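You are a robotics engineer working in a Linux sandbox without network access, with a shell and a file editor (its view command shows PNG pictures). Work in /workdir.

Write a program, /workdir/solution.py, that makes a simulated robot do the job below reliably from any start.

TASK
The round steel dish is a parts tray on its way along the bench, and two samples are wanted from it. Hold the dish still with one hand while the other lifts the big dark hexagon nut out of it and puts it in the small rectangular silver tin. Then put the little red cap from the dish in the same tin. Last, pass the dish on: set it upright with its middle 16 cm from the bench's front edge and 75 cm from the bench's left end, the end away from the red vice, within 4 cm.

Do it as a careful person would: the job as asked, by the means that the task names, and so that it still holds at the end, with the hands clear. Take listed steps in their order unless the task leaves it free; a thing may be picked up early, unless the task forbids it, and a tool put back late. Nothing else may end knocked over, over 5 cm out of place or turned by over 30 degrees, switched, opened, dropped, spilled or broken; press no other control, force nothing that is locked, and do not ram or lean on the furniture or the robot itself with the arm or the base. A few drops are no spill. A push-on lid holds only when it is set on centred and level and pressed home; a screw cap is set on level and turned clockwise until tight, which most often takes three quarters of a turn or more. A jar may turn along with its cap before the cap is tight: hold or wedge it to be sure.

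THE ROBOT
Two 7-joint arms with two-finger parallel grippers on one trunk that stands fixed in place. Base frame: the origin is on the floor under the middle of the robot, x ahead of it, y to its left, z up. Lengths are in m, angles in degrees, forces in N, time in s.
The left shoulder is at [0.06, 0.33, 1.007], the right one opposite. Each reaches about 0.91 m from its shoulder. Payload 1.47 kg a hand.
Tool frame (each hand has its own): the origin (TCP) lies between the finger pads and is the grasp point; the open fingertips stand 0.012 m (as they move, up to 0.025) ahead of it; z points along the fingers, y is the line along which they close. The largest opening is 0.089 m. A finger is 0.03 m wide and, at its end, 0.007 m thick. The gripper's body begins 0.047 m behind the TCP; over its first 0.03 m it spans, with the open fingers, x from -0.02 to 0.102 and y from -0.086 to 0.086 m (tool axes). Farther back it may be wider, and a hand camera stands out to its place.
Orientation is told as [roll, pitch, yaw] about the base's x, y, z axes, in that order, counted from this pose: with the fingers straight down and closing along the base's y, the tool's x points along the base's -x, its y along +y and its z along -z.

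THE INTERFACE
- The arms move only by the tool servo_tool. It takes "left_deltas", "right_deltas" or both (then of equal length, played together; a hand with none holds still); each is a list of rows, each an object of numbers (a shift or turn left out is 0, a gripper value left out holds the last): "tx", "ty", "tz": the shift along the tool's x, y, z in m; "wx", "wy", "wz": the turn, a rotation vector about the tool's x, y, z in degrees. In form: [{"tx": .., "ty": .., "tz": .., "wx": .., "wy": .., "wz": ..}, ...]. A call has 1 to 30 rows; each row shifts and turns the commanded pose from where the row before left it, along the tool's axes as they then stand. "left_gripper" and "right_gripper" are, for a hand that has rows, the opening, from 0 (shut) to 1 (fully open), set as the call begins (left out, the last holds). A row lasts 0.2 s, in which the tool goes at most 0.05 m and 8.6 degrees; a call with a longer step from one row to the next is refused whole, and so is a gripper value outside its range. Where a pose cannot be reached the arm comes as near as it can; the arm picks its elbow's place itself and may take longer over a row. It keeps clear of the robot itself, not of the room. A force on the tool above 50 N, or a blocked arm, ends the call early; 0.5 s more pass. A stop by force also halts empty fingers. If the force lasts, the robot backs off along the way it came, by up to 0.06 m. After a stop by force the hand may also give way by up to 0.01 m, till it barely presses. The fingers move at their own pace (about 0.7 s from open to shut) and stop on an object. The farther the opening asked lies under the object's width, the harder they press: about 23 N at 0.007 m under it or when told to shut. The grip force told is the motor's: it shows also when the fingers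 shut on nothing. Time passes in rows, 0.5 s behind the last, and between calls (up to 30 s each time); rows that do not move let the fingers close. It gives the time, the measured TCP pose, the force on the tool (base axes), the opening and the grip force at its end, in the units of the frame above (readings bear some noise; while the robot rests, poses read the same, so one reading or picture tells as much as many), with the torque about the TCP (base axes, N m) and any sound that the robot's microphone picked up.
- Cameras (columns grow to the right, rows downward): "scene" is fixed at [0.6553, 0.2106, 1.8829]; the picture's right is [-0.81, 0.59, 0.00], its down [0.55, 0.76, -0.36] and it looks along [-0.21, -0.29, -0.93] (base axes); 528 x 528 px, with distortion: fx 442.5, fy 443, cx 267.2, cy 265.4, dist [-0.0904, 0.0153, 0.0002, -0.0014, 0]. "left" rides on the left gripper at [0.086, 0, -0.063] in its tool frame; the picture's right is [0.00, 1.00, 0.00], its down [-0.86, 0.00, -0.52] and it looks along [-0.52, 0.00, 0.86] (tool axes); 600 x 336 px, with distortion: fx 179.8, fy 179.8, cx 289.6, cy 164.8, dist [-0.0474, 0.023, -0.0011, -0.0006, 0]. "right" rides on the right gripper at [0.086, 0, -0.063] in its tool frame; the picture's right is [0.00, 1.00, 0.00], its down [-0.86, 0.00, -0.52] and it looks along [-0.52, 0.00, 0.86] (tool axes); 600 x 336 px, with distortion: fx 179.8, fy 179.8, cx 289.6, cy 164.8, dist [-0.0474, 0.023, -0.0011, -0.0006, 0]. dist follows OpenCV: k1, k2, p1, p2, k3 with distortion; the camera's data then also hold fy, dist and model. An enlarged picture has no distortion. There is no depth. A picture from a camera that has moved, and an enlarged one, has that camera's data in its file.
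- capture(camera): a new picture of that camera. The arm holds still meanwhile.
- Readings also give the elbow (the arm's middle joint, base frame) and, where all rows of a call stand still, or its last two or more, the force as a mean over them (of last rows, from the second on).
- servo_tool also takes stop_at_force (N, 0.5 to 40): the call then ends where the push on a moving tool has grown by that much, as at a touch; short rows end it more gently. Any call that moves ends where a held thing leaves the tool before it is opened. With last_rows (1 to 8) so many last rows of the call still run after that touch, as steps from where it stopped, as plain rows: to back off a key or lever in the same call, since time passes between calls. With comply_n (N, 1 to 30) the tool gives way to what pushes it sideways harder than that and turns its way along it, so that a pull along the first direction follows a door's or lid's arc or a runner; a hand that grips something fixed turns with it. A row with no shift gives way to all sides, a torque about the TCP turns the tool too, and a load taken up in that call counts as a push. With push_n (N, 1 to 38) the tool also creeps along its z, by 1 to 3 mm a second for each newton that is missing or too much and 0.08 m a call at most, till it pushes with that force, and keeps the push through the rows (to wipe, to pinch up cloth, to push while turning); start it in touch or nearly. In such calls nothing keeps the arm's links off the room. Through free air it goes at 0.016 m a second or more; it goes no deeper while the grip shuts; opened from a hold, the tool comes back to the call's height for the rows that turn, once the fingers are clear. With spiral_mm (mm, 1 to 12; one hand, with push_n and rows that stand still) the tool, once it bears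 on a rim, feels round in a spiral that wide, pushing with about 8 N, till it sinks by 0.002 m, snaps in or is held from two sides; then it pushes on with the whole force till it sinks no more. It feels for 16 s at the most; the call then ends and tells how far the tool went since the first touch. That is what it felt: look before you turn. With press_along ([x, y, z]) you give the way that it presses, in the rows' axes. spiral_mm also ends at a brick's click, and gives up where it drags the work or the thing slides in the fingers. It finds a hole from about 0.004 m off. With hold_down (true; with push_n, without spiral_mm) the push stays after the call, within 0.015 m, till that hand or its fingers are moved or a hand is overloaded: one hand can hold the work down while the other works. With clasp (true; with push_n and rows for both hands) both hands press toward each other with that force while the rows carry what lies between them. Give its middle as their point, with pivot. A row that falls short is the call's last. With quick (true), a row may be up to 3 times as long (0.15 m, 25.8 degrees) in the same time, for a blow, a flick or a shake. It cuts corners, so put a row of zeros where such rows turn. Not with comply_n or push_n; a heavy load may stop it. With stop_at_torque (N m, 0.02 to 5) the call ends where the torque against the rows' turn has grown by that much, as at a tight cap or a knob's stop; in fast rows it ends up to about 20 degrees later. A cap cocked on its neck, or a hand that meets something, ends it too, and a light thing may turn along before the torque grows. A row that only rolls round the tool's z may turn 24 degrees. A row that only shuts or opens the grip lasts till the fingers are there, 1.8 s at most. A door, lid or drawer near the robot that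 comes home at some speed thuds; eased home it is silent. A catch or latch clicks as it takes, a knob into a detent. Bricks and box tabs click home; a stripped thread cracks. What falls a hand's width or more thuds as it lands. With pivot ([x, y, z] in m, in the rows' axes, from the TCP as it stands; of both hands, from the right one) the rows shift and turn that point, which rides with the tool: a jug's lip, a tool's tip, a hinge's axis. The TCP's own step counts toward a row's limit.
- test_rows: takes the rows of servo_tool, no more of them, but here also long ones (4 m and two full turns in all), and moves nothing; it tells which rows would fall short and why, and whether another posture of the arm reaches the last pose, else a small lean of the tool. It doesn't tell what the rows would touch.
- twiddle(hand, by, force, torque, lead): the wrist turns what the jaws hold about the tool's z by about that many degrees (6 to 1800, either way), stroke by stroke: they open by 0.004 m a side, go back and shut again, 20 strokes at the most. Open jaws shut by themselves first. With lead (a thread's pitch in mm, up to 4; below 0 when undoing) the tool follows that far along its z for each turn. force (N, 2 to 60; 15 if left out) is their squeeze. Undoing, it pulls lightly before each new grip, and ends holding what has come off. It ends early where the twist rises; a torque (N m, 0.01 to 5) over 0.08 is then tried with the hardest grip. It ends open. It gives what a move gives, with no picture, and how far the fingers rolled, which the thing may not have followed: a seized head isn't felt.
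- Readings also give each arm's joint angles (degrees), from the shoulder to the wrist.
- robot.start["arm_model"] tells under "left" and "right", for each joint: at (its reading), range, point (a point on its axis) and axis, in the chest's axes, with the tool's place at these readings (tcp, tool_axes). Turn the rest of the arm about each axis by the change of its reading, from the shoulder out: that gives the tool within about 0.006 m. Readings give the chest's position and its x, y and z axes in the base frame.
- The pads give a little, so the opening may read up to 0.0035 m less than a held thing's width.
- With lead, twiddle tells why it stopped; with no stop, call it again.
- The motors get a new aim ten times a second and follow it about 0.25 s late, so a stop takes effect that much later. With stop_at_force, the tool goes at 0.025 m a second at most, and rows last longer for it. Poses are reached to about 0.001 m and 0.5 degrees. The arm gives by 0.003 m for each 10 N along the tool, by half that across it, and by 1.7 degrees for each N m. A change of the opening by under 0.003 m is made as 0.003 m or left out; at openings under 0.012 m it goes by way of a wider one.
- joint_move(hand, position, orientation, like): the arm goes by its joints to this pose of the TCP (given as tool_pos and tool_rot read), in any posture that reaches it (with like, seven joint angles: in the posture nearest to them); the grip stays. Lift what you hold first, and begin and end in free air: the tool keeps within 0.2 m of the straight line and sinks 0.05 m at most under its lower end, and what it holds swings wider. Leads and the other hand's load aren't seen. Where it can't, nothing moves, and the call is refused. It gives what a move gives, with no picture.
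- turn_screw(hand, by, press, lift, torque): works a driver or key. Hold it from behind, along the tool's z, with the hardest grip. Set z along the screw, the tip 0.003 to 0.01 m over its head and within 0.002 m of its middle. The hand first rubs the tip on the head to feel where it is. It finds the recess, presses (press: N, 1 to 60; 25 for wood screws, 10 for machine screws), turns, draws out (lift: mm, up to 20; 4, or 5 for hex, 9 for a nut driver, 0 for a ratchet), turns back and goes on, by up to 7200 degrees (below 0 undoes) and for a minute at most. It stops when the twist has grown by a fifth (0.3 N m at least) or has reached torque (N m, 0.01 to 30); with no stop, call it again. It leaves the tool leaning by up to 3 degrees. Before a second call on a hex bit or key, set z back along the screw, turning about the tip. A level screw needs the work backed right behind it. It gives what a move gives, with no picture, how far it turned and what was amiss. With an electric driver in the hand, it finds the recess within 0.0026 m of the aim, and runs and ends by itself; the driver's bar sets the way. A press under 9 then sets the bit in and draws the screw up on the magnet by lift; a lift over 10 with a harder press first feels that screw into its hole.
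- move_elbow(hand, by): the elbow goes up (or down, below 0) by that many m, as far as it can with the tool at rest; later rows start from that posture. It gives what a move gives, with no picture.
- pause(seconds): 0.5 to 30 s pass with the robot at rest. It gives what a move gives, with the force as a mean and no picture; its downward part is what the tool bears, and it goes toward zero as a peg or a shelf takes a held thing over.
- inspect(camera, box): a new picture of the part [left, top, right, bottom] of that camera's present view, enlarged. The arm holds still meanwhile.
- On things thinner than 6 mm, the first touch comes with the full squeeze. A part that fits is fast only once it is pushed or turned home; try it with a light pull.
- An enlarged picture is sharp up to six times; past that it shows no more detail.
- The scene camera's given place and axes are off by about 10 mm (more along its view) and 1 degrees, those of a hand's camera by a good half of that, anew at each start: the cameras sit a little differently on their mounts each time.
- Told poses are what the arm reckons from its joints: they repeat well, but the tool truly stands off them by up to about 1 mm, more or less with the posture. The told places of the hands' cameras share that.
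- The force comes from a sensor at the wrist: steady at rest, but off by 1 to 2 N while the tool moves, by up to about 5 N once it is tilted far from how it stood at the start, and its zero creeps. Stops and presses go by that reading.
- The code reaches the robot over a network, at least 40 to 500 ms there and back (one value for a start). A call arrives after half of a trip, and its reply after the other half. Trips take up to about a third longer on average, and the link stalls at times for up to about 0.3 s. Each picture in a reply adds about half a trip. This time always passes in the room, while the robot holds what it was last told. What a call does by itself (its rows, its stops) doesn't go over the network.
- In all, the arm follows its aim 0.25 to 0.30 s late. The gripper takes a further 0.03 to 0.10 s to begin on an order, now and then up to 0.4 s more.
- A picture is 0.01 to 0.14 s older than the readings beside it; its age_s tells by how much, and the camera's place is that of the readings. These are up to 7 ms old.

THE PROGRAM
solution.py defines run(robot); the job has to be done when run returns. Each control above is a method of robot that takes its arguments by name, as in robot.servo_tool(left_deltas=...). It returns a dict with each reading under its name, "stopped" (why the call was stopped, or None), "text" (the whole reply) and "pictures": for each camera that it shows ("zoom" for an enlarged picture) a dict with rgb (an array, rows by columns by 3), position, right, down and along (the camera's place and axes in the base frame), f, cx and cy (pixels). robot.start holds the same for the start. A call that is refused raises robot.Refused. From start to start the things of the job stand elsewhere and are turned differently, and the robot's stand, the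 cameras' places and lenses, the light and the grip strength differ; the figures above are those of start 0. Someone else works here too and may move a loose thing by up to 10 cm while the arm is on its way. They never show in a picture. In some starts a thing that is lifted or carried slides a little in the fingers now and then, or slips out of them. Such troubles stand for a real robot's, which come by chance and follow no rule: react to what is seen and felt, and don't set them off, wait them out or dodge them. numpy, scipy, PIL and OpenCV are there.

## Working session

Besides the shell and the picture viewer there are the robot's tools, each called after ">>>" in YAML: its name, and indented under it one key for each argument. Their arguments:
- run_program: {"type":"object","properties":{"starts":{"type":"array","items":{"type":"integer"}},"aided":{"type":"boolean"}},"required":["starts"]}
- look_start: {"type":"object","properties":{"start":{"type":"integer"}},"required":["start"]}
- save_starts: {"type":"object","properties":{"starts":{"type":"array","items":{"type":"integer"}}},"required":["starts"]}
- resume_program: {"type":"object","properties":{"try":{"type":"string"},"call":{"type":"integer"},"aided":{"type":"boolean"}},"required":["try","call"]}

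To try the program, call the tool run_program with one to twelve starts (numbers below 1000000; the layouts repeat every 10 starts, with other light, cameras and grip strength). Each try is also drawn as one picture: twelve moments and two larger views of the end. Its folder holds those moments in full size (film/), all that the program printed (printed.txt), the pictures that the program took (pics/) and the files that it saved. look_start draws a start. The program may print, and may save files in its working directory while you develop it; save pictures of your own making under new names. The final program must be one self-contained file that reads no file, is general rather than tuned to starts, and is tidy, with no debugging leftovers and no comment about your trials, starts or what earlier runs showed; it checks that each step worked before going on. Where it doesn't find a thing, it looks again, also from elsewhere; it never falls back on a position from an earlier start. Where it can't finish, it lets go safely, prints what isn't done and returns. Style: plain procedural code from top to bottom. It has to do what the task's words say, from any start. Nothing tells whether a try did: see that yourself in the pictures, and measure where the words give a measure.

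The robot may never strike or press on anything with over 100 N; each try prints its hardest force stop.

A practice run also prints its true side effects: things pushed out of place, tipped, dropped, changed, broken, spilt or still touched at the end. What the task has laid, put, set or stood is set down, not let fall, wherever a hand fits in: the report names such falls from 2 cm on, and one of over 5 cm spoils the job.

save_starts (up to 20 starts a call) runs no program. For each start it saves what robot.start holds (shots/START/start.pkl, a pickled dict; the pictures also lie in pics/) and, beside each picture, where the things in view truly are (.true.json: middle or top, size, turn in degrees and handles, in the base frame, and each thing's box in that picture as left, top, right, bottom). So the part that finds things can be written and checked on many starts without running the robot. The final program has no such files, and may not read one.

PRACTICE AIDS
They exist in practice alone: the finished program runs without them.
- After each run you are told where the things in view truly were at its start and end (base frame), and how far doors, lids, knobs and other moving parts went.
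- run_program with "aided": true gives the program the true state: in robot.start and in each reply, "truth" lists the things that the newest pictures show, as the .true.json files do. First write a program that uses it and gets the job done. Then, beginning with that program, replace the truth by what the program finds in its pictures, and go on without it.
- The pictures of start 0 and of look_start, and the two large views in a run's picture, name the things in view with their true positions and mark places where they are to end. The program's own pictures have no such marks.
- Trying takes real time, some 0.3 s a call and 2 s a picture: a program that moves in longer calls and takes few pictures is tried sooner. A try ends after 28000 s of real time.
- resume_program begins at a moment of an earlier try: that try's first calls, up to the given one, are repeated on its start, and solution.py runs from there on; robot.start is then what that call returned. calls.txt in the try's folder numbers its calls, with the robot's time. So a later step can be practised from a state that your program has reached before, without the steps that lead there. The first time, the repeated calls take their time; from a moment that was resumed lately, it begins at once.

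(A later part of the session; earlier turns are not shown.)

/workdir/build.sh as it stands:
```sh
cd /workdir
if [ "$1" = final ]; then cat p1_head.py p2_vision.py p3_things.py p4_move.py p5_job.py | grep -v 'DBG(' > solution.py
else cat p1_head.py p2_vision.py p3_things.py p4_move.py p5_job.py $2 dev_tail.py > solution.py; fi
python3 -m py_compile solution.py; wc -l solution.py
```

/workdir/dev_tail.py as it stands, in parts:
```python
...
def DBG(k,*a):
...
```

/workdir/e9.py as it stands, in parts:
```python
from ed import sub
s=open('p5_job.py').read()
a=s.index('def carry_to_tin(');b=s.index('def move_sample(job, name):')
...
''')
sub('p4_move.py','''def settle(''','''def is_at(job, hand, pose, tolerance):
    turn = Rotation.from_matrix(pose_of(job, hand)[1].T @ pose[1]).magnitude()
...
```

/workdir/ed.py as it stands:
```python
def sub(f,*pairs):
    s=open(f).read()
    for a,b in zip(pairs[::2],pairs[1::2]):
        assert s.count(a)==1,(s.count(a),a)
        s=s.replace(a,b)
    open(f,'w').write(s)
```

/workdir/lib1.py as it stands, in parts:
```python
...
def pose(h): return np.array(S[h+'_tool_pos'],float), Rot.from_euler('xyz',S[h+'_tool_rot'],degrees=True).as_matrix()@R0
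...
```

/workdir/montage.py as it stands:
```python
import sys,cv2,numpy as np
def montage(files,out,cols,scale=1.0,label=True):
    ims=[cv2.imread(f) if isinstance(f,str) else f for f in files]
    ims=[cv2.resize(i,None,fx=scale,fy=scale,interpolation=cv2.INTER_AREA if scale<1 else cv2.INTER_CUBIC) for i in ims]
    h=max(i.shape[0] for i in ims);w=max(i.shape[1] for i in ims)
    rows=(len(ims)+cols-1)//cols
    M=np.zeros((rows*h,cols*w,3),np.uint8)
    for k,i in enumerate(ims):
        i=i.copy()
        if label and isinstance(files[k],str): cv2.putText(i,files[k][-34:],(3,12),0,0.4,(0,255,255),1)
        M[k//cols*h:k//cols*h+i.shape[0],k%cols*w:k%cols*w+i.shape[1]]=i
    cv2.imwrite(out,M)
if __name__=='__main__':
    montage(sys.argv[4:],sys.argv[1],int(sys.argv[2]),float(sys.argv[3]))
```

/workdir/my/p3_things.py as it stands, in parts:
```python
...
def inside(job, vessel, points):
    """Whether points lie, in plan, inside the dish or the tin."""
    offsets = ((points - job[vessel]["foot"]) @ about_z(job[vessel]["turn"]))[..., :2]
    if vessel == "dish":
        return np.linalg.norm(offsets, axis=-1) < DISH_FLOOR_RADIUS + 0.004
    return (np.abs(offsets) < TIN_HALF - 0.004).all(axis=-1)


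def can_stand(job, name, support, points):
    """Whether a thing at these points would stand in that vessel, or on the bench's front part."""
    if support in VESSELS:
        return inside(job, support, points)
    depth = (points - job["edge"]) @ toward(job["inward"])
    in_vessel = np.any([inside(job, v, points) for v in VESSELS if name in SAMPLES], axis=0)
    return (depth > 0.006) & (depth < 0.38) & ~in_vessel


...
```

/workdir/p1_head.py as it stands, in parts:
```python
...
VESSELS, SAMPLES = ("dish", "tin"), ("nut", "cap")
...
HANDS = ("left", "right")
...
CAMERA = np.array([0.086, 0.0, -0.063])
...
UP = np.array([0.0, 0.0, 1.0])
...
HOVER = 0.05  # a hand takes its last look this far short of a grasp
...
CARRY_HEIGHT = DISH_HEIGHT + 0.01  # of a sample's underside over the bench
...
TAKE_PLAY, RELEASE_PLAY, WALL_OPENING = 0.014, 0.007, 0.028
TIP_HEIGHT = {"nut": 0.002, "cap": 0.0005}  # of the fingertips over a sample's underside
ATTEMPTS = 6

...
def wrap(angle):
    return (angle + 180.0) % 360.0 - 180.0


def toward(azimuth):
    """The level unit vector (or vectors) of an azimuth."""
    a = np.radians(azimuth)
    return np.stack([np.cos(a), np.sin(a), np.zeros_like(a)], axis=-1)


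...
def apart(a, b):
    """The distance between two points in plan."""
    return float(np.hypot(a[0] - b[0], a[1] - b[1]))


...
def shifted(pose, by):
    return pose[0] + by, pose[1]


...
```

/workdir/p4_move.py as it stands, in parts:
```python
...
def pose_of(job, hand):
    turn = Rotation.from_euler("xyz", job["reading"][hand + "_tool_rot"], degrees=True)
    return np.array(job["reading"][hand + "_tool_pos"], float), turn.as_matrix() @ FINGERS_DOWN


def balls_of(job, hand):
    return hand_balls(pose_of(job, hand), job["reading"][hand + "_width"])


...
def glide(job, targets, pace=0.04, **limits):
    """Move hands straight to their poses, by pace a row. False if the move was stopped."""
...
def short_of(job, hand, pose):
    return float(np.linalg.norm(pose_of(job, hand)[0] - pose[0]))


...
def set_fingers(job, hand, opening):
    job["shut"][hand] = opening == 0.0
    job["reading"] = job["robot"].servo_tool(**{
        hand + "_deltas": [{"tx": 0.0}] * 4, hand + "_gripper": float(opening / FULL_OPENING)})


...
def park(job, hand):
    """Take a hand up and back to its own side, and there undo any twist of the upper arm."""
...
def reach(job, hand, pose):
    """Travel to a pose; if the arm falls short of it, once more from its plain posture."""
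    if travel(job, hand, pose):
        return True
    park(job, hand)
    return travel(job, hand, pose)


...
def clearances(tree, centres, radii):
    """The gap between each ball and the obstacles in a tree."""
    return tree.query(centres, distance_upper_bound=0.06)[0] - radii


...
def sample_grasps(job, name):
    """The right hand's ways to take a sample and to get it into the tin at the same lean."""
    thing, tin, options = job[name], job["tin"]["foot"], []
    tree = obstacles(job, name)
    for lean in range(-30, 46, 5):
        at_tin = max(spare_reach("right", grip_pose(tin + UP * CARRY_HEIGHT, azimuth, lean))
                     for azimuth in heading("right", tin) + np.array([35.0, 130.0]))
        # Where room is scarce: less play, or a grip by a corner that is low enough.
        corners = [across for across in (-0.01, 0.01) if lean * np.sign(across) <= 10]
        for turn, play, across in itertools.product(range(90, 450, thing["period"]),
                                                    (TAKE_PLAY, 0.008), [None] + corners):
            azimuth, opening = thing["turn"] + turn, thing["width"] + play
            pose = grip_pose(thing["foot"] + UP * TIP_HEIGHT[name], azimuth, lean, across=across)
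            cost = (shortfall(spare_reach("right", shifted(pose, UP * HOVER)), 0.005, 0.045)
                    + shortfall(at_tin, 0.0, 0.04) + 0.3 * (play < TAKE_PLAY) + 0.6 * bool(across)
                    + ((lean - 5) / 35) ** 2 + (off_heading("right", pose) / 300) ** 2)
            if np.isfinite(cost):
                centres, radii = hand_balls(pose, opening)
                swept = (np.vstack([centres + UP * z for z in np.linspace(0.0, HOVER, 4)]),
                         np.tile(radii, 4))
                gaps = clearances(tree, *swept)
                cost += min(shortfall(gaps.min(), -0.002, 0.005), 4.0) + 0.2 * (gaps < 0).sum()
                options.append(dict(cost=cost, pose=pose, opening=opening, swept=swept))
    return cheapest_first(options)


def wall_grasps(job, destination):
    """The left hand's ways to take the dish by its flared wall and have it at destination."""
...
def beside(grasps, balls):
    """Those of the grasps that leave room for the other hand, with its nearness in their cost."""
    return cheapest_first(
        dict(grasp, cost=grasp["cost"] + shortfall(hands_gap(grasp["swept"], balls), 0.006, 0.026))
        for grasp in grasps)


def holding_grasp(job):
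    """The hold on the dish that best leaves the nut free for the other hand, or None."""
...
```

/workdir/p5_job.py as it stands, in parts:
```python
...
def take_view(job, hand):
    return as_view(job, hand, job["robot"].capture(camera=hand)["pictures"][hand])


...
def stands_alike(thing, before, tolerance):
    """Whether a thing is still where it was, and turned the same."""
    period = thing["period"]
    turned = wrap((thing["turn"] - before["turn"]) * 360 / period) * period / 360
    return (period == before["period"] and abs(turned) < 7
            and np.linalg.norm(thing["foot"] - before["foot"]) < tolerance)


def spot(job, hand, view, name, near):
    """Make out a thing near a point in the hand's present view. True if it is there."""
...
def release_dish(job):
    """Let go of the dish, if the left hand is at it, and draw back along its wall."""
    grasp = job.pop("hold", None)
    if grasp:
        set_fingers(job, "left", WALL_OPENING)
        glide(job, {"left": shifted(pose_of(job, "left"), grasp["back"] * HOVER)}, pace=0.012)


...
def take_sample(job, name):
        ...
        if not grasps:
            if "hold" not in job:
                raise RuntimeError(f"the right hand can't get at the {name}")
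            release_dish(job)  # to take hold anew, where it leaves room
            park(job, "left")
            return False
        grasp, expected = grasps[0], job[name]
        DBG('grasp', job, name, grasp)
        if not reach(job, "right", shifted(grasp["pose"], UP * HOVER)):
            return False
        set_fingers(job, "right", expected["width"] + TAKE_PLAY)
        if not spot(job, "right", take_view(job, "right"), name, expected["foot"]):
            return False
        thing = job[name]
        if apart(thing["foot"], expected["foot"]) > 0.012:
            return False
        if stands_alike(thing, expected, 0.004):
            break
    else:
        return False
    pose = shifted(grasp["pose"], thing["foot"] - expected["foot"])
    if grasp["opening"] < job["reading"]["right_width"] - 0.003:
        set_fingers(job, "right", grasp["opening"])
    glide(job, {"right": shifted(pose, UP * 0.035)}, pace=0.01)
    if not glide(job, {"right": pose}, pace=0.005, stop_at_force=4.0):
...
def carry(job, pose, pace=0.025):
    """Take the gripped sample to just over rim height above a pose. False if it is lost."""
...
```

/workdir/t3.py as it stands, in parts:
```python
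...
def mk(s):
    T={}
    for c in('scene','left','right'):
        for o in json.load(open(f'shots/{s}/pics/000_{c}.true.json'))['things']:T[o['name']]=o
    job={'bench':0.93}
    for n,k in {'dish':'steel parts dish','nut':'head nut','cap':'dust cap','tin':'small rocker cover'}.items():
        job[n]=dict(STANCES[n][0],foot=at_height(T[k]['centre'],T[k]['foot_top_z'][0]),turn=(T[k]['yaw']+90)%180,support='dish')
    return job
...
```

```bash
cd /workdir && cat mp.py; python3 mp.py 017_start67 2 1 39 40
```

```text
import sys,pickle,cv2,glob
from montage import montage
P=pickle.load(open(glob.glob('runs/'+sys.argv[1]+'*')[0]+'/pics.pkl','rb'))
ims=[]
for i,p in enumerate(P):
    if len(sys.argv)>4 and str(i) not in sys.argv[4:] and p['tag'] not in sys.argv[4:]:continue
    im=p['rgb'][...,::-1].copy()
    if im.shape[0]>340: im=cv2.resize(im,None,fx=336/im.shape[0],fy=336/im.shape[0],interpolation=cv2.INTER_AREA)
    cv2.putText(im,f"{i} {p['cam']} {p['tag']}",(3,20),0,0.7,(0,255,255),2);ims.append(im)
montage(ims,'my/a.png',int(sys.argv[2]),float(sys.argv[3]))
```

View /workdir/my/a.png

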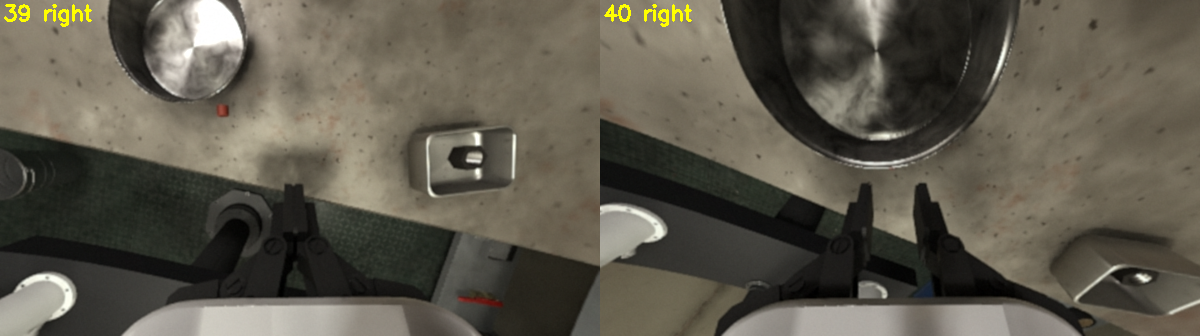

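```bash
cd /workdir && python3 - <<'E'
from ed import sub
sub('p4_move.py',
'''                options.append(dict(cost=cost, pose=pose, opening=opening, swept=swept))
''','''                sight = np.linspace(thing["foot"] + UP * thing["level"],
                                    pose[0] + UP * HOVER + pose[1] @ CAMERA, 50)
                hidden = clearances(tree, sight, 0.004).min() < 0
                failures = sum(abs(wrap(azimuth - failed)) < 25 for failed in job["failed"])
                options.append(dict(cost=cost + 0.8 * hidden + 0.4 * failures, pose=pose,
                                    azimuth=azimuth, opening=opening, swept=swept, hidden=hidden))
''')
sub('p5_job.py',
'''        if not reach(job, "right", shifted(grasp["pose"], UP * HOVER)):
            return False
''','''        if not reach(job, "right", shifted(grasp["pose"], UP * HOVER)):
            job["failed"].append(grasp["azimuth"])
            return False
''',
'''        if not spot(job, "right", take_view(job, "right"), name, expected["foot"]):
            return False
        thing = job[name]
        if apart(thing["foot"], expected["foot"]) > 0.012:
            return False
''','''        seen = spot(job, "right", take_view(job, "right"), name, expected["foot"])
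        thing = job[name]
        if not (seen or grasp["hidden"]) or apart(thing["foot"], expected["foot"]) > 0.012:
            job["failed"].append(grasp["azimuth"])
            return False
''')
E
sed -n '/^def take_sample/,/^def carry(/p' p5_job.py
```

```text
def take_sample(job, name):
    """Close the right hand on a sample, after a last look from just above it."""
    for _ in range(ATTEMPTS):
        grasps = beside(sample_grasps(job, name), balls_of(job, "left"))
        if not grasps:
            if "hold" not in job:
                raise RuntimeError(f"the right hand can't get at the {name}")
            release_dish(job)  # to take hold anew, where it leaves room
            park(job, "left")
            return False
        grasp, expected = grasps[0], job[name]
        DBG('grasp', job, name, grasp)
        if not reach(job, "right", shifted(grasp["pose"], UP * HOVER)):
            job["failed"].append(grasp["azimuth"])
            return False
        set_fingers(job, "right", expected["width"] + TAKE_PLAY)
        seen = spot(job, "right", take_view(job, "right"), name, expected["foot"])
        thing = job[name]
        if not (seen or grasp["hidden"]) or apart(thing["foot"], expected["foot"]) > 0.012:
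            job["failed"].append(grasp["azimuth"])
            return False
        if stands_alike(thing, expected, 0.004):
            break
    else:
        return False
    pose = shifted(grasp["pose"], thing["foot"] - expected["foot"])
    if grasp["opening"] < job["reading"]["right_width"] - 0.003:
        set_fingers(job, "right", grasp["opening"])
    glide(job, {"right": shifted(pose, UP * 0.035)}, pace=0.01)
    if not glide(job, {"right": pose}, pace=0.005, stop_at_force=4.0):
        glide(job, {"right": shifted(pose_of(job, "right"), UP * 0.001)})
    if short_of(job, "right", pose) < 0.006:
        set_fingers(job, "right", 0.0)
        if is_gripping(job, "right") and abs(job["reading"]["right_width"] - thing["width"]) < 0.0055:
            job["taken"] = pose_of(job, "right")
            job["carry_z"] = job["taken"][0][2] - thing["foot"][2] + job["bench"] + CARRY_HEIGHT
            return True
        set_fingers(job, "right", grasp["opening"])
    glide(job, {"right": shifted(pose, UP * HOVER)}, pace=0.012)
    return False


def carry(job, pose, pace=0.025):
```

```bash
cd /workdir && grep -n 'failed' p*.py; sed -n '/^def sample_grasps/,/^def wall_grasps/p' p4_move.py; sed -n '/^def move_sample/,$p' p5_job.py; cat t8.py t_common.py
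```

```text
p4_move.py:183:                failures = sum(abs(wrap(azimuth - failed)) < 25 for failed in job["failed"])
p5_job.py:240:            job["failed"].append(grasp["azimuth"])
p5_job.py:246:            job["failed"].append(grasp["azimuth"])
def sample_grasps(job, name):
    """The right hand's ways to take a sample and to get it into the tin at the same lean."""
    thing, tin, options = job[name], job["tin"]["foot"], []
    tree = obstacles(job, name)
    for lean in range(-30, 46, 5):
        at_tin = max(spare_reach("right", grip_pose(tin + UP * CARRY_HEIGHT, azimuth, lean))
                     for azimuth in heading("right", tin) + np.array([35.0, 130.0]))
        # Where room is scarce: less play, or a grip by a corner that is low enough.
        corners = [across for across in (-0.01, 0.01) if lean * np.sign(across) <= 10]
        for turn, play, across in itertools.product(range(90, 450, thing["period"]),
                                                    (TAKE_PLAY, 0.008), [None] + corners):
            azimuth, opening = thing["turn"] + turn, thing["width"] + play
            pose = grip_pose(thing["foot"] + UP * TIP_HEIGHT[name], azimuth, lean, across=across)
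            cost = (shortfall(spare_reach("right", shifted(pose, UP * HOVER)), 0.005, 0.045)
                    + shortfall(at_tin, 0.0, 0.04) + 0.3 * (play < TAKE_PLAY) + 0.6 * bool(across)
                    + ((lean - 5) / 35) ** 2 + (off_heading("right", pose) / 300) ** 2)
            if np.isfinite(cost):
                centres, radii = hand_balls(pose, opening)
                swept = (np.vstack([centres + UP * z for z in np.linspace(0.0, HOVER, 4)]),
                         np.tile(radii, 4))
                gaps = clearances(tree, *swept)
                cost += min(shortfall(gaps.min(), -0.002, 0.005), 4.0) + 0.2 * (gaps < 0).sum()
                sight = np.linspace(thing["foot"] + UP * thing["level"],
                                    pose[0] + UP * HOVER + pose[1] @ CAMERA, 50)
                hidden = clearances(tree, sight, 0.004).min() < 0
                failures = sum(abs(wrap(azimuth - failed)) < 25 for failed in job["failed"])
                options.append(dict(cost=cost + 0.8 * hidden + 0.4 * failures, pose=pose,
                                    azimuth=azimuth, opening=opening, swept=swept, hidden=hidden))
    return cheapest_first(options)


def wall_grasps(job, destination):
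def move_sample(job, name):
    """Bring a sample into the tin, and see it lie there."""
    for _ in range(ATTEMPTS):
        if job[name]["support"] == "tin":
            return
        if name == "nut" and job[name]["support"] == "dish":
            hold_dish_still(job)
        near = job[name]["foot"]
        if take_sample(job, name):
            carry_to_tin(job, name)
            if is_gripping(job, "right"):  # the tin is gone, or this grip doesn't get into it
                put_back(job)
                find(job, "right", "tin", job["tin"]["foot"])
            else:
                place, axes = pose_of(job, "right")
                near = at_height(place + axes[:, 2] * FINGER_TIP, job["bench"] + TIN_FLOOR)
            del job[name]
        find(job, "right", name, near)
    if job[name]["support"] != "tin":
        raise RuntimeError(f"the {name} keeps getting away")


def lower_dish(job):
    """Set the held dish down, at the height at which it was taken."""
    place, axes = pose_of(job, "left")
    down = at_height(place, job["hold"]["pose"][0][2] - 0.0005)
    glide(job, {"left": (down, axes)}, pace=0.003, stop_at_force=6.0)


def pass_dish_on(job):
    """Carry the dish low over the bench to its new place, and see it stand there."""
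    for _ in range(ATTEMPTS):
        find(job, "left", "dish", job["dish"]["foot"])
        if apart(job["dish"]["foot"], job["goal"]) < 0.02:
            return
        if take_dish(job, next(iter(wall_grasps(job, job["goal"])), None)):
            lifted = shifted(pose_of(job, "left"), UP * DISH_LIFT)
            there = shifted(lifted, job["goal"] - job["dish"]["foot"])
            if glide(job, {"left": lifted}, pace=0.004):
                glide(job, {"left": there}, pace=0.015)
            if is_gripping(job, "left"):
                lower_dish(job)
            moved = at_height(pose_of(job, "left")[0] - lifted[0], 0.0)
            note(job, "dish", dict(job["dish"], foot=job["dish"]["foot"] + moved))
            release_dish(job)
    raise RuntimeError("the dish doesn't come to stand at its place")


def let_go(job):
    """Set down what the hands still hold, and take them clear."""
    if "taken" in job and is_gripping(job, "right"):
        put_back(job)
    if "hold" in job and is_gripping(job, "left"):
        lower_dish(job)
    release_dish(job)
    if "bench" in job:
        for hand in ("right", "left"):
            park(job, hand)


def run(robot):
    job = dict(robot=robot, reading=robot.start, shut=dict.fromkeys(HANDS, False),
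               mounts={hand: np.zeros(6) for hand in HANDS})
    to_do = ["the nut into the tin", "the cap into the tin", "the dish to its new place"]
    try:
        survey(job)
        move_sample(job, "nut")
        to_do.pop(0)
        release_dish(job)
        park(job, "left")
        move_sample(job, "cap")
        to_do.pop(0)
        park(job, "right")
        pass_dish_on(job)
        print("Done: the nut and the cap are in the tin, and the dish is passed on.")
    except (RuntimeError, robot.Refused) as trouble:
        print(f"Not done: {', '.join(to_do)} ({trouble}).")
    with contextlib.suppress(robot.Refused):
        let_go(job)
exec(open('t_common.py').read())
from multiprocessing import Pool
def thing(n,x,y,z,turn=0,k=0,support='bench'):return dict(STANCES[n][k],foot=np.array([x,y,z]),turn=turn,support=support)
LAY=[(.68,0,.582,-.343,26),(.68,-.1,.609,-.501,24),(.58,-.1,.51,-.399,176),(.63,-.05,.677,-.388,73),(.68,-.05,.73,-.514,115),(.63,-.05,.548,-.381,1),(.58,0,.642,-.324,90),(.68,-.05,.619,-.413,110),(.58,-.05,.589,-.459,63),(.68,-.05,.657,-.336,63)]
def one(a):
    kind,seed=a;r=np.random.default_rng(seed);dx,dy,tx,ty,tt=LAY[seed%10]
    job=dict(bench=.93,dish=thing('dish',dx,dy,.93),tin=thing('tin',tx,ty,.93,tt))
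    d=toward(r.uniform(0,360));turn=r.uniform(0,180)
    name=kind[:3];side='S' in kind
    ext=0.0075 if name=='cap' else (STANCES['nut'][side]['outline'][0]@about_z(turn).T@d).max()
    if name=='nut':job['cap']=thing('cap',dx-.025,dy+.02,.944,support='dish')
    if 'wall' in kind:p=job['dish']['foot']+d*(0.058-ext)+UP*.014
    if 'outd' in kind:p=job['dish']['foot']+d*(0.068+ext)
    if 'near' in kind:p=job['dish']['foot']+d*(0.08+ext)
    if 'cap' in kind[3:]:p=job['cap']['foot']+d*(0.0078+ext)
    if 'tin' in kind:
        o,n=rounded_box(TIN_HALF,TIN_CORNER);i=r.integers(len(o));d=about_z(tt)@n[i]
        ext=0.0075 if name=='cap' else (STANCES['nut'][side]['outline'][0]@about_z(turn).T@d).max()
        p=job['tin']['foot']+about_z(tt)@o[i]+d*(ext+0.001)
    if name=='nut' and (apart(p,job['cap']['foot'])<0.022 or p[2]>.94 and apart(p,job['dish']['foot'])>.048):return None
    job[name]=thing(name,*p,turn,int(side))
    g=sample_grasps(job,name)
    return g[0]['cost'] if g else np.inf
if __name__=='__main__':
  for kind in 'capwall capoutd capnear captin nutwall nutcap nutoutd nutnear nuttin nutSwall nutScap nutSoutd nutSnear nutStin'.split():
    R=np.array([x for x in Pool(8).map(one,[(kind,s) for s in range(40)]) if x is not None])
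    print(kind,len(R),'feasible %.2f'%(R<4.2).mean(),'median cost %.2f'%np.median(R))
import pickle,glob,sys,time
LAST={}
def DBG(k,*a):LAST[k]=a
for f in 'p1_head.py p2_vision.py p3_things.py p4_move.py p5_job.py'.split():exec(compile(open(f).read(),f,'exec'))
np.set_printoptions(suppress=True,precision=3,linewidth=200)
from montage import montage
```

```bash
cd /workdir && python3 - <<'E'
import re
from ed import sub
s=open('p5_job.py').read()
a=s.index('def take_sample');b=s.index('def carry(job')
s=s[:a]+'''def close_on(job, name, grasp):
    """Lower the right hand into a grasp and shut it; back out unless it feels the sample."""
    thing, pose = job[name], grasp["pose"]
    if grasp["opening"] < job["reading"]["right_width"] - 0.003:
        set_fingers(job, "right", grasp["opening"])
    glide(job, {"right": shifted(pose, UP * 0.035)}, pace=0.01)
    if not glide(job, {"right": pose}, pace=0.005, stop_at_force=4.0):
        glide(job, {"right": shifted(pose_of(job, "right"), UP * 0.001)})
    if short_of(job, "right", pose) < 0.006:
        set_fingers(job, "right", 0.0)
        if abs(job["reading"]["right_width"] - thing["width"]) < 0.0055:
            job["taken"] = pose_of(job, "right")
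            job["carry_z"] = job["taken"][0][2] - thing["foot"][2] + job["bench"] + CARRY_HEIGHT
            return True
        set_fingers(job, "right", grasp["opening"])
    glide(job, {"right": shifted(pose, UP * HOVER)}, pace=0.012)
    return False


def take_sample(job, name):
    """Take a sample with the right hand, after a last look from just above it."""
    for _ in range(ATTEMPTS):
        grasps = beside(sample_grasps(job, name), balls_of(job, "left"))
        if not grasps:
            if "hold" not in job:
                raise RuntimeError(f"the right hand can't get at the {name}")
            release_dish(job)  # to take hold anew, where it leaves room
            park(job, "left")
            return False
        grasp, expected = grasps[0], job[name]
        DBG('grasp', job, name, grasp)
        if not reach(job, "right", shifted(grasp["pose"], UP * HOVER)):
            break
        set_fingers(job, "right", expected["width"] + TAKE_PLAY)
        seen = spot(job, "right", take_view(job, "right"), name, expected["foot"])
        if not (seen or grasp["hidden"]) or apart(job[name]["foot"], expected["foot"]) > 0.012:
            break
        if stands_alike(job[name], expected, 0.004):
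            pose = shifted(grasp["pose"], job[name]["foot"] - expected["foot"])
            if close_on(job, name, dict(grasp, pose=pose)):
                return True
            break
    job["failed"][name].append(grasp["azimuth"])
    return False


'''+s[b:]
open('p5_job.py','w').write(s)
sub('p4_move.py','for failed in job["failed"])','for failed in job["failed"][name])')
sub('p5_job.py','''               mounts={hand: np.zeros(6) for hand in HANDS})
''','''               mounts={hand: np.zeros(6) for hand in HANDS}, failed={name: [] for name in SAMPLES})
''',
'''            else:
                place, axes = pose_of(job, "right")
''','''            else:
                if job["shut"]["right"]:
                    print(f"The {name} slipped out of the fingers; fetching it again.")
                place, axes = pose_of(job, "right")
''')
sub('p1_head.py','ATTEMPTS = 6','ATTEMPTS = 10')
sub('p3_things.py','''    in_vessel = np.any([inside(job, v, points) for v in VESSELS if name in SAMPLES], axis=0)
''','''    in_vessel = np.any([inside(job, v, points) for v in VESSELS if v != name and v in job], axis=0)
''')
sub('t3.py',"job={'bench':0.93}","job={'bench':0.93,'failed':{'nut':[],'cap':[]}}")
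sub('t8.py',"job=dict(bench=.93,","job=dict(failed={'nut':[],'cap':[]},bench=.93,")
E
cat > t13.py <<'E'
from t3 import *
from multiprocessing import Pool
def one(a):
    s,r,az=a;job=mk(s);goal=job['dish']['foot']+[0,.24,0];job['goal']=goal
    for n in('dish','nut','cap'):job[n]['foot']=job[n]['foot']+toward(az)*r
    h=holding_grasp(job)
    c=sample_grasps(job,'cap');w=wall_grasps(job,goal)
    return '%4.1f/%4.1f/%4.1f'%(h['cost'] if h else np.inf,c[0]['cost'] if c else np.inf,w[0]['cost'] if w else np.inf)
if __name__=='__main__':
    with Pool(8) as P:
        for s in(0,1,4,2,6):
            for r in(.05,.1):print(s,r,'  '.join(P.map(one,[(s,r,float(az)) for az in range(0,360,45)])))
E
nproc; python3 t3.py; python3 t13.py
```

```text
2
0.02542940554883888
-0.0051135389988010704
0 hold [-20.  15.  20.] 0.49 | nut [30. 20.] c0.38/0.15 g0.017 -> 29 gap 0.0057 r 0.219 [ 0.02 -0.  ] | cap [60. 15.] c0.12/0.12 g-0.042 -> 29 gap 0.0068 r 0.231 [-0.02  0.  ] 4.5s
1 hold [-110.   15.  -20.] 0.57 | nut [90. 20.] c0.42/0.02 g0.022 -> 23 gap 0.0058 r 0.164 [ 0.02 -0.  ] | cap [-15.  10.] c0.04/0.04 g-0.033 -> 23 gap 0.0088 r 0.156 [-0.02 -0.  ] 4.8s
2 hold [-110.   15.  -20.] 0.33 | nut [90. 15.] c0.19/0.00 g0.021 -> -9 gap 0.0057 r 0.267 [-0.02  0.  ] | cap [-30.   5.] c0.04/0.04 g-0.050 -> -9 gap 0.0086 r 0.257 [ 0.02 -0.  ] 5.5s
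3 hold [40. 15. 20.] 0.33 | nut [90. 15.] c0.18/0.00 g0.021 -> 75 gap 0.0059 r 0.077 [-0.02  0.  ] | cap [-30.   5.] c0.04/0.04 g-0.055 -> 65 gap 0.0085 r 0.070 [ 0.02 -0.  ] 5.1s
4 hold [-20.  15.  20.] 0.63 | nut [30. 20.] c0.38/0.10 g0.017 -> -65 gap 0.0059 r 0.041 [-0.02 -0.  ] | cap [60. 15.] c0.11/0.11 g-0.042 -> -65 gap 0.0074 r 0.048 [ 0.018 -0.   ] 4.2s
5 hold [40. 15. 20.] 0.33 | nut [90. 15.] c0.18/0.00 g0.021 -> 4 gap 0.0058 r 0.270 [-0.02  0.  ] | cap [-30.   5.] c0.04/0.04 g-0.055 -> 4 gap 0.0086 r 0.190 [ 0.02 -0.  ] 5.1s
6 hold [40. 15. 20.] 0.32 | nut [90. 15.] c0.18/0.00 g0.021 -> 91 gap 0.0060 r 0.096 [-0.02 -0.  ] | cap [-30.   5.] c0.05/0.05 g-0.055 -> -89 gap 0.0087 r 0.099 [0.02 0.  ] 5.3s
7 hold [-20.  15.  20.] 0.63 | nut [30. 20.] c0.38/0.08 g0.017 -> -68 gap 0.0058 r 0.153 [-0.02  0.  ] | cap [60. 10.] c0.08/0.08 g-0.041 -> -68 gap 0.0088 r 0.146 [ 0.02 -0.  ] 4.5s
8 hold [-110.   15.  -20.] 0.33 | nut [90. 15.] c0.18/0.00 g0.021 -> 66 gap 0.0058 r 0.147 [-0.02  0.  ] | cap [-30.   5.] c0.04/0.04 g-0.050 -> 56 gap 0.0085 r 0.140 [ 0.02 -0.  ] 5.2s
9 hold [-20.  15.  20.] 0.63 | nut [30. 20.] c0.38/0.08 g0.017 -> 59 gap 0.0056 r 0.124 [ 0.02 -0.  ] | cap [60. 10.] c0.08/0.08 g-0.041 -> 59 gap 0.0084 r 0.116 [-0.02  0.  ] 4.4s
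0.02542940554883888
-0.0051135389988010704
0 0.05  1.0/ 0.4/ 0.0   0.8/ 0.4/ 0.0   0.5/ 0.2/ 0.0   0.4/ 0.1/ 0.0   0.3/ 0.1/ 0.0   0.4/ 0.0/ 0.0   0.6/ 0.1/ 0.0   0.9/ 0.2/ 0.0
0 0.1  1.4/ 0.6/ 0.1   1.2/ 0.8/ 0.0   0.7/ 0.4/ 0.0   0.4/ 0.1/ 0.0   0.3/ 0.0/ 0.0   0.3/ 0.0/ 0.0   0.6/ 0.0/ 0.0   1.2/ 0.2/ 0.1
1 0.05  1.0/ 0.1/ 0.1   1.0/ 0.1/ 0.0   0.6/ 0.1/ 0.0   0.3/ 0.0/ 0.0   0.3/ 0.0/ 0.0   0.3/ 0.0/ 0.0   0.5/ 0.0/ 0.0   1.0/ 0.1/ 0.1
1 0.1  2.0/ 0.4/ 0.4   1.0/ 0.4/ 0.0   0.5/ 0.2/ 0.0   0.3/ 0.0/ 0.0   0.3/ 0.0/ 0.0   0.3/ 0.0/ 0.0   0.4/ 0.0/ 0.1   2.2/ 0.1/ 0.4
4 0.05  1.0/ 0.2/ 0.0   0.8/ 0.2/ 0.0   0.5/ 0.2/ 0.0   0.4/ 0.1/ 0.0   0.3/ 0.1/ 0.0   0.4/ 0.1/ 0.0   0.6/ 0.1/ 0.0   1.0/ 0.1/ 0.0
4 0.1  1.5/ 0.5/ 0.1   1.1/ 0.5/ 0.0   0.5/ 0.2/ 0.0   0.3/ 0.1/ 0.0   0.3/ 0.1/ 0.0   0.3/ 0.1/ 0.0   0.5/ 0.1/ 0.0   1.5/ 0.2/ 0.2
2 0.05  0.3/ 0.0/ 0.0   0.3/ 0.0/ 0.0   0.3/ 0.0/ 0.0   0.3/ 0.0/ 0.0   0.3/ 0.0/ 0.0   0.3/ 0.0/ 0.0   0.3/ 0.0/ 0.0   0.3/ 0.0/ 0.0
2 0.1  0.6/ 0.0/ 0.0   0.4/ 0.0/ 0.0   0.3/ 0.0/ 0.0   0.3/ 0.1/ 0.0   0.3/ 0.0/ 0.0   0.3/ 0.0/ 0.0   0.3/ 0.0/ 0.0   0.3/ 0.0/ 0.0
6 0.05  0.3/ 0.1/ 0.0   0.4/ 0.1/ 0.0   0.3/ 0.1/ 0.0   0.3/ 0.1/ 0.0   0.3/ 0.1/ 0.0   0.3/ 0.0/ 0.0   0.3/ 0.0/ 0.0   0.3/ 0.0/ 0.0
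6 0.1  0.5/ 0.2/ 0.0   0.4/ 0.2/ 0.0   0.4/ 0.1/ 0.0   0.3/ 0.1/ 0.0   0.3/ 0.1/ 0.0   0.3/ 0.0/ 0.0   0.3/ 0.0/ 0.0   0.3/ 0.0/ 0.0
```

```bash
cd /workdir && python3 - <<'E'
from ed import sub
sub('p5_job.py','slipped out of the fingers; fetching it again.','slipped out of the fingers; looking for it.')
E
bash build.sh
```

```text
1190 solution.py
```

>>> run_program:
  starts: [67,70,71,72,73,74,75,76,77,78,79,69]
  aided: true

```text
start 67: the program ran to its end; ended at 203 s after 107 calls; force stops 0; side effects: none; picture: runs/018_start67/film.png
truly, at the start (base frame, m): steel parts dish middle [0.68, -0.05, 0.951], turned -90.0 degrees; head nut middle [0.688, -0.062, 0.954], turned -90.0 degrees; small rocker cover middle [0.619, -0.413, 0.95], turned -160.0 degrees; dust cap middle [0.655, -0.03, 0.951], turned -90.0 degrees; workbench front edge top [0.645, 0.0, 0.93], turned -90.0 degrees
truly, at the end (base frame, m): steel parts dish middle [0.68, 0.188, 0.951], turned -88.0 degrees; head nut middle [0.628, -0.433, 0.944], turned 172.0 degrees; small rocker cover middle [0.618, -0.413, 0.95], turned -159.0 degrees; dust cap middle [0.613, -0.394, 0.941], turned 40.0 degrees; workbench front edge top [0.645, 0.0, 0.93], turned -90.0 degrees; spanner drawer middle [0.671, -0.335, 0.8], slid to 0.0 (shut 0.0, open 0.34); wire brush middle [0.821, 0.29, 0.948], turned -87.0 degrees
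truly, parts that move: spanner drawer slides from 0 (shut) to 340 (open) mm: 0 at the start, 0 to 0 on the way, 0 at the end; gauge plunger slides from 0 (shut) to 10 (open) mm: 2 at the start, 2 to 2 on the way, 2 at the end; lamp switch turns from -12 (shut) to 12 (open) degrees: 12 at the start, 12 to 12 on the way, 12 at the end; socket drawer slides from 0 (shut) to 340 (open) mm: 0 at the start, 0 to 0 on the way, 0 at the end
The cap slipped out of the fingers; looking for it.
Done: the nut and the cap are in the tin, and the dish is passed on.

start 70: the program ran to its end; ended at 167 s after 91 calls; force stops 0; side effects: none; picture: runs/018_start70/film.png
truly, at the start (base frame, m): steel parts dish middle [0.68, 0.0, 0.951], turned -90.0 degrees; head nut middle [0.688, -0.012, 0.954], turned -90.0 degrees; small rocker cover middle [0.582, -0.343, 0.95], turned 116.0 degrees; dust cap middle [0.655, 0.02, 0.951], turned -90.0 degrees; workbench front edge top [0.645, 0.05, 0.93], turned -90.0 degrees
truly, at the end (base frame, m): steel parts dish middle [0.684, 0.235, 0.951], turned -88.0 degrees; head nut middle [0.602, -0.334, 0.944], turned -101.0 degrees; small rocker cover middle [0.582, -0.343, 0.95], turned 116.0 degrees; dust cap middle [0.565, -0.353, 0.941], turned -120.0 degrees; workbench front edge top [0.645, 0.05, 0.93], turned -90.0 degrees; spanner drawer middle [0.671, -0.285, 0.8], slid to 0.0 (shut 0.0, open 0.34); wire brush middle [0.821, 0.34, 0.948], turned -87.0 degrees
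truly, parts that move: spanner drawer slides from 0 (shut) to 340 (open) mm: 0 at the start, 0 to 0 on the way, 0 at the end; gauge plunger slides from 0 (shut) to 10 (open) mm: 2 at the start, 2 to 2 on the way, 2 at the end
Done: the nut and the cap are in the tin, and the dish is passed on.

start 71: the program ran to its end; ended at 171 s after 92 calls; force stops 0; side effects: none; picture: runs/018_start71/film.png
truly, at the start (base frame, m): steel parts dish middle [0.68, -0.1, 0.951], turned -90.0 degrees; head nut middle [0.688, -0.112, 0.954], turned -90.0 degrees; small rocker cover middle [0.609, -0.501, 0.95], turned 114.0 degrees; dust cap middle [0.655, -0.08, 0.951], turned -90.0 degrees; workbench front edge top [0.645, -0.05, 0.93], turned -90.0 degrees
truly, at the end (base frame, m): steel parts dish middle [0.683, 0.139, 0.951], turned -93.0 degrees; head nut middle [0.628, -0.492, 0.944], turned -157.0 degrees; small rocker cover middle [0.609, -0.501, 0.95], turned 114.0 degrees; dust cap middle [0.593, -0.508, 0.941], turned -39.0 degrees; workbench front edge top [0.645, -0.05, 0.93], turned -90.0 degrees; spanner drawer middle [0.671, -0.385, 0.8], slid to 0.0 (shut 0.0, open 0.34)
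truly, parts that move: spanner drawer slides from 0 (shut) to 340 (open) mm: 0 at the start, 0 to 0 on the way, 0 at the end; lamp switch turns from -12 (shut) to 12 (open) degrees: 12 at the start, 12 to 12 on the way, 12 at the end; socket drawer slides from 0 (shut) to 340 (open) mm: 0 at the start, 0 to 0 on the way, 0 at the end
Done: the nut and the cap are in the tin, and the dish is passed on.

start 72: the program ran to its end; ended at 215 s after 94 calls; force stops 0; side effects: none; picture: runs/018_start72/film.png
truly, at the start (base frame, m): steel parts dish middle [0.58, -0.1, 0.951], turned -90.0 degrees; head nut middle [0.588, -0.112, 0.954], turned -90.0 degrees; small rocker cover middle [0.51, -0.399, 0.95], turned -94.0 degrees; dust cap middle [0.555, -0.08, 0.951], turned -90.0 degrees; workbench front edge top [0.545, -0.05, 0.93], turned -90.0 degrees
truly, at the end (base frame, m): steel parts dish middle [0.582, 0.139, 0.951], turned -93.0 degrees; head nut middle [0.532, -0.403, 0.944], turned 171.0 degrees; small rocker cover middle [0.51, -0.399, 0.95], turned -94.0 degrees; dust cap middle [0.492, -0.4, 0.941], turned -71.0 degrees; workbench front edge top [0.545, -0.05, 0.93], turned -90.0 degrees; wire brush middle [0.721, 0.24, 0.948], turned -87.0 degrees; rubber mallet middle [0.745, -0.1, 0.959], turned -86.0 degrees; inlet valve middle [0.775, -0.53, 1.024], turned -90.0 degrees
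truly, parts that move: spanner drawer slides from 0 (shut) to 340 (open) mm: 0 at the start, 0 to 0 on the way, 0 at the end; gauge plunger slides from 0 (shut) to 10 (open) mm: 2 at the start, 2 to 2 on the way, 2 at the end; lamp switch turns from -12 (shut) to 12 (open) degrees: 12 at the start, 12 to 12 on the way, 12 at the end
Done: the nut and the cap are in the tin, and the dish is passed on.

start 73: the program ran to its end; ended at 173 s after 93 calls; force stops 0; side effects: none; picture: runs/018_start73/film.png
truly, at the start (base frame, m): steel parts dish middle [0.63, -0.05, 0.951], turned -90.0 degrees; head nut middle [0.638, -0.062, 0.954], turned -90.0 degrees; small rocker cover middle [0.677, -0.388, 0.95], turned -17.0 degrees; dust cap middle [0.605, -0.03, 0.951], turned -90.0 degrees; workbench front edge top [0.595, 0.0, 0.93], turned -90.0 degrees
truly, at the end (base frame, m): steel parts dish middle [0.633, 0.185, 0.951], turned -92.0 degrees; head nut middle [0.685, -0.368, 0.944], turned -116.0 degrees; small rocker cover middle [0.677, -0.388, 0.95], turned -17.0 degrees; dust cap middle [0.672, -0.406, 0.941], turned 2.0 degrees; workbench front edge top [0.595, 0.0, 0.93], turned -90.0 degrees; spanner drawer middle [0.621, -0.335, 0.8], slid to 0.0 (shut 0.0, open 0.34); wire brush middle [0.771, 0.29, 0.948], turned -87.0 degrees; rubber mallet middle [0.795, -0.05, 0.959], turned -86.0 degrees
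truly, parts that move: spanner drawer slides from 0 (shut) to 340 (open) mm: 0 at the start, 0 to 0 on the way, 0 at the end; gauge plunger slides from 0 (shut) to 10 (open) mm: 2 at the start, 2 to 2 on the way, 2 at the end
Done: the nut and the cap are in the tin, and the dish is passed on.

start 74: the program ran to its end; ended at 183 s after 93 calls; force stops 0; side effects: none; picture: runs/018_start74/film.png
truly, at the start (base frame, m): steel parts dish middle [0.68, -0.05, 0.951], turned -90.0 degrees; head nut middle [0.688, -0.062, 0.954], turned -90.0 degrees; small rocker cover middle [0.73, -0.514, 0.95], turned 25.0 degrees; dust cap middle [0.655, -0.03, 0.951], turned -90.0 degrees; workbench front edge top [0.645, 0.0, 0.93], turned -90.0 degrees
truly, at the end (base frame, m): steel parts dish middle [0.681, 0.186, 0.951], turned -89.0 degrees; head nut middle [0.74, -0.533, 0.944], turned -175.0 degrees; small rocker cover middle [0.73, -0.514, 0.95], turned 25.0 degrees; dust cap middle [0.721, -0.497, 0.941], turned -139.0 degrees; workbench front edge top [0.645, 0.0, 0.93], turned -90.0 degrees; spanner drawer middle [0.671, -0.335, 0.8], slid to 0.0 (shut 0.0, open 0.34); wire brush middle [0.821, 0.29, 0.948], turned -87.0 degrees
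truly, parts that move: spanner drawer slides from 0 (shut) to 340 (open) mm: 0 at the start, 0 to 0 on the way, 0 at the end; gauge plunger slides from 0 (shut) to 10 (open) mm: 2 at the start, 2 to 2 on the way, 2 at the end
Done: the nut and the cap are in the tin, and the dish is passed on.

start 75: the program ran to its end; ended at 202 s after 99 calls; force stops 0; side effects: none; picture: runs/018_start75/film.png
truly, at the start (base frame, m): steel parts dish middle [0.63, -0.05, 0.951], turned -90.0 degrees; head nut middle [0.638, -0.062, 0.954], turned -90.0 degrees; small rocker cover middle [0.548, -0.381, 0.95], turned 91.0 degrees; dust cap middle [0.605, -0.03, 0.951], turned -90.0 degrees; workbench front edge top [0.595, 0.0, 0.93], turned -90.0 degrees
truly, at the end (base frame, m): steel parts dish middle [0.63, 0.185, 0.951], turned -90.0 degrees; head nut middle [0.571, -0.381, 0.944], turned -176.0 degrees; small rocker cover middle [0.548, -0.381, 0.95], turned 91.0 degrees; dust cap middle [0.529, -0.38, 0.941], turned -58.0 degrees; workbench front edge top [0.595, 0.0, 0.93], turned -90.0 degrees; spanner drawer middle [0.622, -0.335, 0.8], slid to 0.0 (shut 0.0, open 0.34); wire brush middle [0.771, 0.29, 0.948], turned -87.0 degrees; rubber mallet middle [0.795, -0.05, 0.959], turned -86.0 degrees
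truly, parts that move: spanner drawer slides from 0 (shut) to 340 (open) mm: 0 at the start, 0 to 0 on the way, 0 at the end; gauge plunger slides from 0 (shut) to 10 (open) mm: 2 at the start, 2 to 2 on the way, 2 at the end
Done: the nut and the cap are in the tin, and the dish is passed on.

start 76: the program ran to its end; ended at 204 s after 91 calls; force stops 0; side effects: none; picture: runs/018_start76/film.png
truly, at the start (base frame, m): steel parts dish middle [0.58, 0.0, 0.951], turned -90.0 degrees; head nut middle [0.588, -0.012, 0.954], turned -90.0 degrees; small rocker cover middle [0.642, -0.324, 0.95], turned 0.0 degrees; dust cap middle [0.555, 0.02, 0.951], turned -90.0 degrees; workbench front edge top [0.545, 0.05, 0.93], turned -90.0 degrees
truly, at the end (base frame, m): steel parts dish middle [0.582, 0.237, 0.951], turned -90.0 degrees; head nut middle [0.64, -0.315, 0.944], turned -159.0 degrees; small rocker cover middle [0.642, -0.324, 0.95], turned 0.0 degrees; dust cap middle [0.64, -0.352, 0.941], turned -152.0 degrees; workbench front edge top [0.545, 0.05, 0.93], turned -90.0 degrees; wire brush middle [0.721, 0.34, 0.948], turned -87.0 degrees; spanner drawer middle [0.571, -0.285, 0.8], slid to 0.0 (shut 0.0, open 0.34); inlet valve middle [0.775, -0.43, 1.024], turned -90.0 degrees; rubber mallet middle [0.745, 0.0, 0.959], turned -86.0 degrees; exhaust valve middle [0.775, -0.52, 1.024], turned -90.0 degrees
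truly, parts that move: spanner drawer slides from 0 (shut) to 340 (open) mm: 0 at the start, 0 to 0 on the way, 0 at the end; gauge plunger slides from 0 (shut) to 10 (open) mm: 2 at the start, 2 to 2 on the way, 2 at the end
Done: the nut and the cap are in the tin, and the dish is passed on.

start 77: the program ran to its end; ended at 200 s after 95 calls; force stops 0; side effects: none; picture: runs/018_start77/film.png
truly, at the start (base frame, m): steel parts dish middle [0.68, -0.05, 0.951], turned -90.0 degrees; head nut middle [0.688, -0.062, 0.954], turned -90.0 degrees; small rocker cover middle [0.619, -0.413, 0.95], turned -160.0 degrees; dust cap middle [0.655, -0.03, 0.951], turned -90.0 degrees; workbench front edge top [0.645, 0.0, 0.93], turned -90.0 degrees
truly, at the end (base frame, m): steel parts dish middle [0.681, 0.188, 0.951], turned -89.0 degrees; head nut middle [0.627, -0.432, 0.944], turned 172.0 degrees; small rocker cover middle [0.619, -0.413, 0.95], turned -160.0 degrees; dust cap middle [0.613, -0.394, 0.941], turned -142.0 degrees; workbench front edge top [0.645, 0.0, 0.93], turned -90.0 degrees; spanner drawer middle [0.671, -0.335, 0.8], slid to 0.0 (shut 0.0, open 0.34); wire brush middle [0.821, 0.29, 0.948], turned -87.0 degrees
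truly, parts that move: spanner drawer slides from 0 (shut) to 340 (open) mm: 0 at the start, 0 to 0 on the way, 0 at the end; gauge plunger slides from 0 (shut) to 10 (open) mm: 2 at the start, 2 to 2 on the way, 2 at the end; lamp switch turns from -12 (shut) to 12 (open) degrees: 12 at the start, 12 to 12 on the way, 12 at the end
Done: the nut and the cap are in the tin, and the dish is passed on.

start 78: the program ran to its end; ended at 213 s after 93 calls; force stops 0; side effects: none; picture: runs/018_start78/film.png
truly, at the start (base frame, m): steel parts dish middle [0.58, -0.05, 0.951], turned -90.0 degrees; head nut middle [0.588, -0.062, 0.954], turned -90.0 degrees; small rocker cover middle [0.589, -0.459, 0.95], turned 153.0 degrees; dust cap middle [0.555, -0.03, 0.951], turned -90.0 degrees; workbench front edge top [0.545, 0.0, 0.93], turned -90.0 degrees
truly, at the end (base frame, m): steel parts dish middle [0.582, 0.189, 0.951], turned -92.0 degrees; head nut middle [0.6, -0.44, 0.944], turned -124.0 degrees; small rocker cover middle [0.589, -0.459, 0.95], turned 153.0 degrees; dust cap middle [0.581, -0.478, 0.941], turned 4.0 degrees; workbench front edge top [0.545, 0.0, 0.93], turned -90.0 degrees; wire brush middle [0.721, 0.29, 0.948], turned -87.0 degrees; rubber mallet middle [0.745, -0.05, 0.959], turned -86.0 degrees; inlet valve middle [0.775, -0.48, 1.024], turned -90.0 degrees
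truly, parts that move: spanner drawer slides from 0 (shut) to 340 (open) mm: 0 at the start, 0 to 0 on the way, 0 at the end; gauge plunger slides from 0 (shut) to 10 (open) mm: 2 at the start, 2 to 2 on the way, 2 at the end
Done: the nut and the cap are in the tin, and the dish is passed on.

start 79: the program ran to its end; ended at 254 s after 116 calls; force stops 0; side effects: none; picture: runs/018_start79/film.png
truly, at the start (base frame, m): steel parts dish middle [0.68, -0.05, 0.951], turned -90.0 degrees; head nut middle [0.688, -0.062, 0.954], turned -90.0 degrees; small rocker cover middle [0.657, -0.336, 0.95], turned 153.0 degrees; dust cap middle [0.655, -0.03, 0.951], turned -90.0 degrees; workbench front edge top [0.645, 0.0, 0.93], turned -90.0 degrees
truly, at the end (base frame, m): steel parts dish middle [0.681, 0.177, 0.951], turned -92.0 degrees; head nut middle [0.667, -0.317, 0.944], turned -60.0 degrees; small rocker cover middle [0.657, -0.336, 0.95], turned 153.0 degrees; dust cap middle [0.638, -0.356, 0.941], turned 117.0 degrees; workbench front edge top [0.645, 0.0, 0.93], turned -90.0 degrees; spanner drawer middle [0.671, -0.335, 0.8], slid to 0.0 (shut 0.0, open 0.34); wire brush middle [0.821, 0.29, 0.948], turned -87.0 degrees
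truly, parts that move: spanner drawer slides from 0 (shut) to 340 (open) mm: 0 at the start, 0 to 0 on the way, 0 at the end; gauge plunger slides from 0 (shut) to 10 (open) mm: 2 at the start, 2 to 2 on the way, 2 at the end
The cap slipped out of the fingers; looking for it.
Done: the nut and the cap are in the tin, and the dish is passed on.

start 69: the program ran to its end; ended at 169 s after 92 calls; force stops 0; side effects: none; picture: runs/018_start69/film.png
truly, at the start (base frame, m): steel parts dish middle [0.68, -0.05, 0.951], turned -90.0 degrees; head nut middle [0.688, -0.062, 0.954], turned -90.0 degrees; small rocker cover middle [0.657, -0.336, 0.95], turned 153.0 degrees; dust cap middle [0.655, -0.03, 0.951], turned -90.0 degrees; workbench front edge top [0.645, 0.0, 0.93], turned -90.0 degrees
truly, at the end (base frame, m): steel parts dish middle [0.681, 0.185, 0.951], turned -92.0 degrees; head nut middle [0.666, -0.317, 0.944], turned -60.0 degrees; small rocker cover middle [0.657, -0.336, 0.95], turned 153.0 degrees; dust cap middle [0.647, -0.354, 0.941], turned -77.0 degrees; workbench front edge top [0.645, 0.0, 0.93], turned -90.0 degrees; spanner drawer middle [0.672, -0.335, 0.8], slid to 0.0 (shut 0.0, open 0.34); wire brush middle [0.821, 0.29, 0.948], turned -87.0 degrees
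truly, parts that move: spanner drawer slides from 0 (shut) to 340 (open) mm: 0 at the start, 0 to 0 on the way, 0 at the end; gauge plunger slides from 0 (shut) to 10 (open) mm: 2 at the start, 2 to 2 on the way, 2 at the end
Done: the nut and the cap are in the tin, and the dish is passed on.
```

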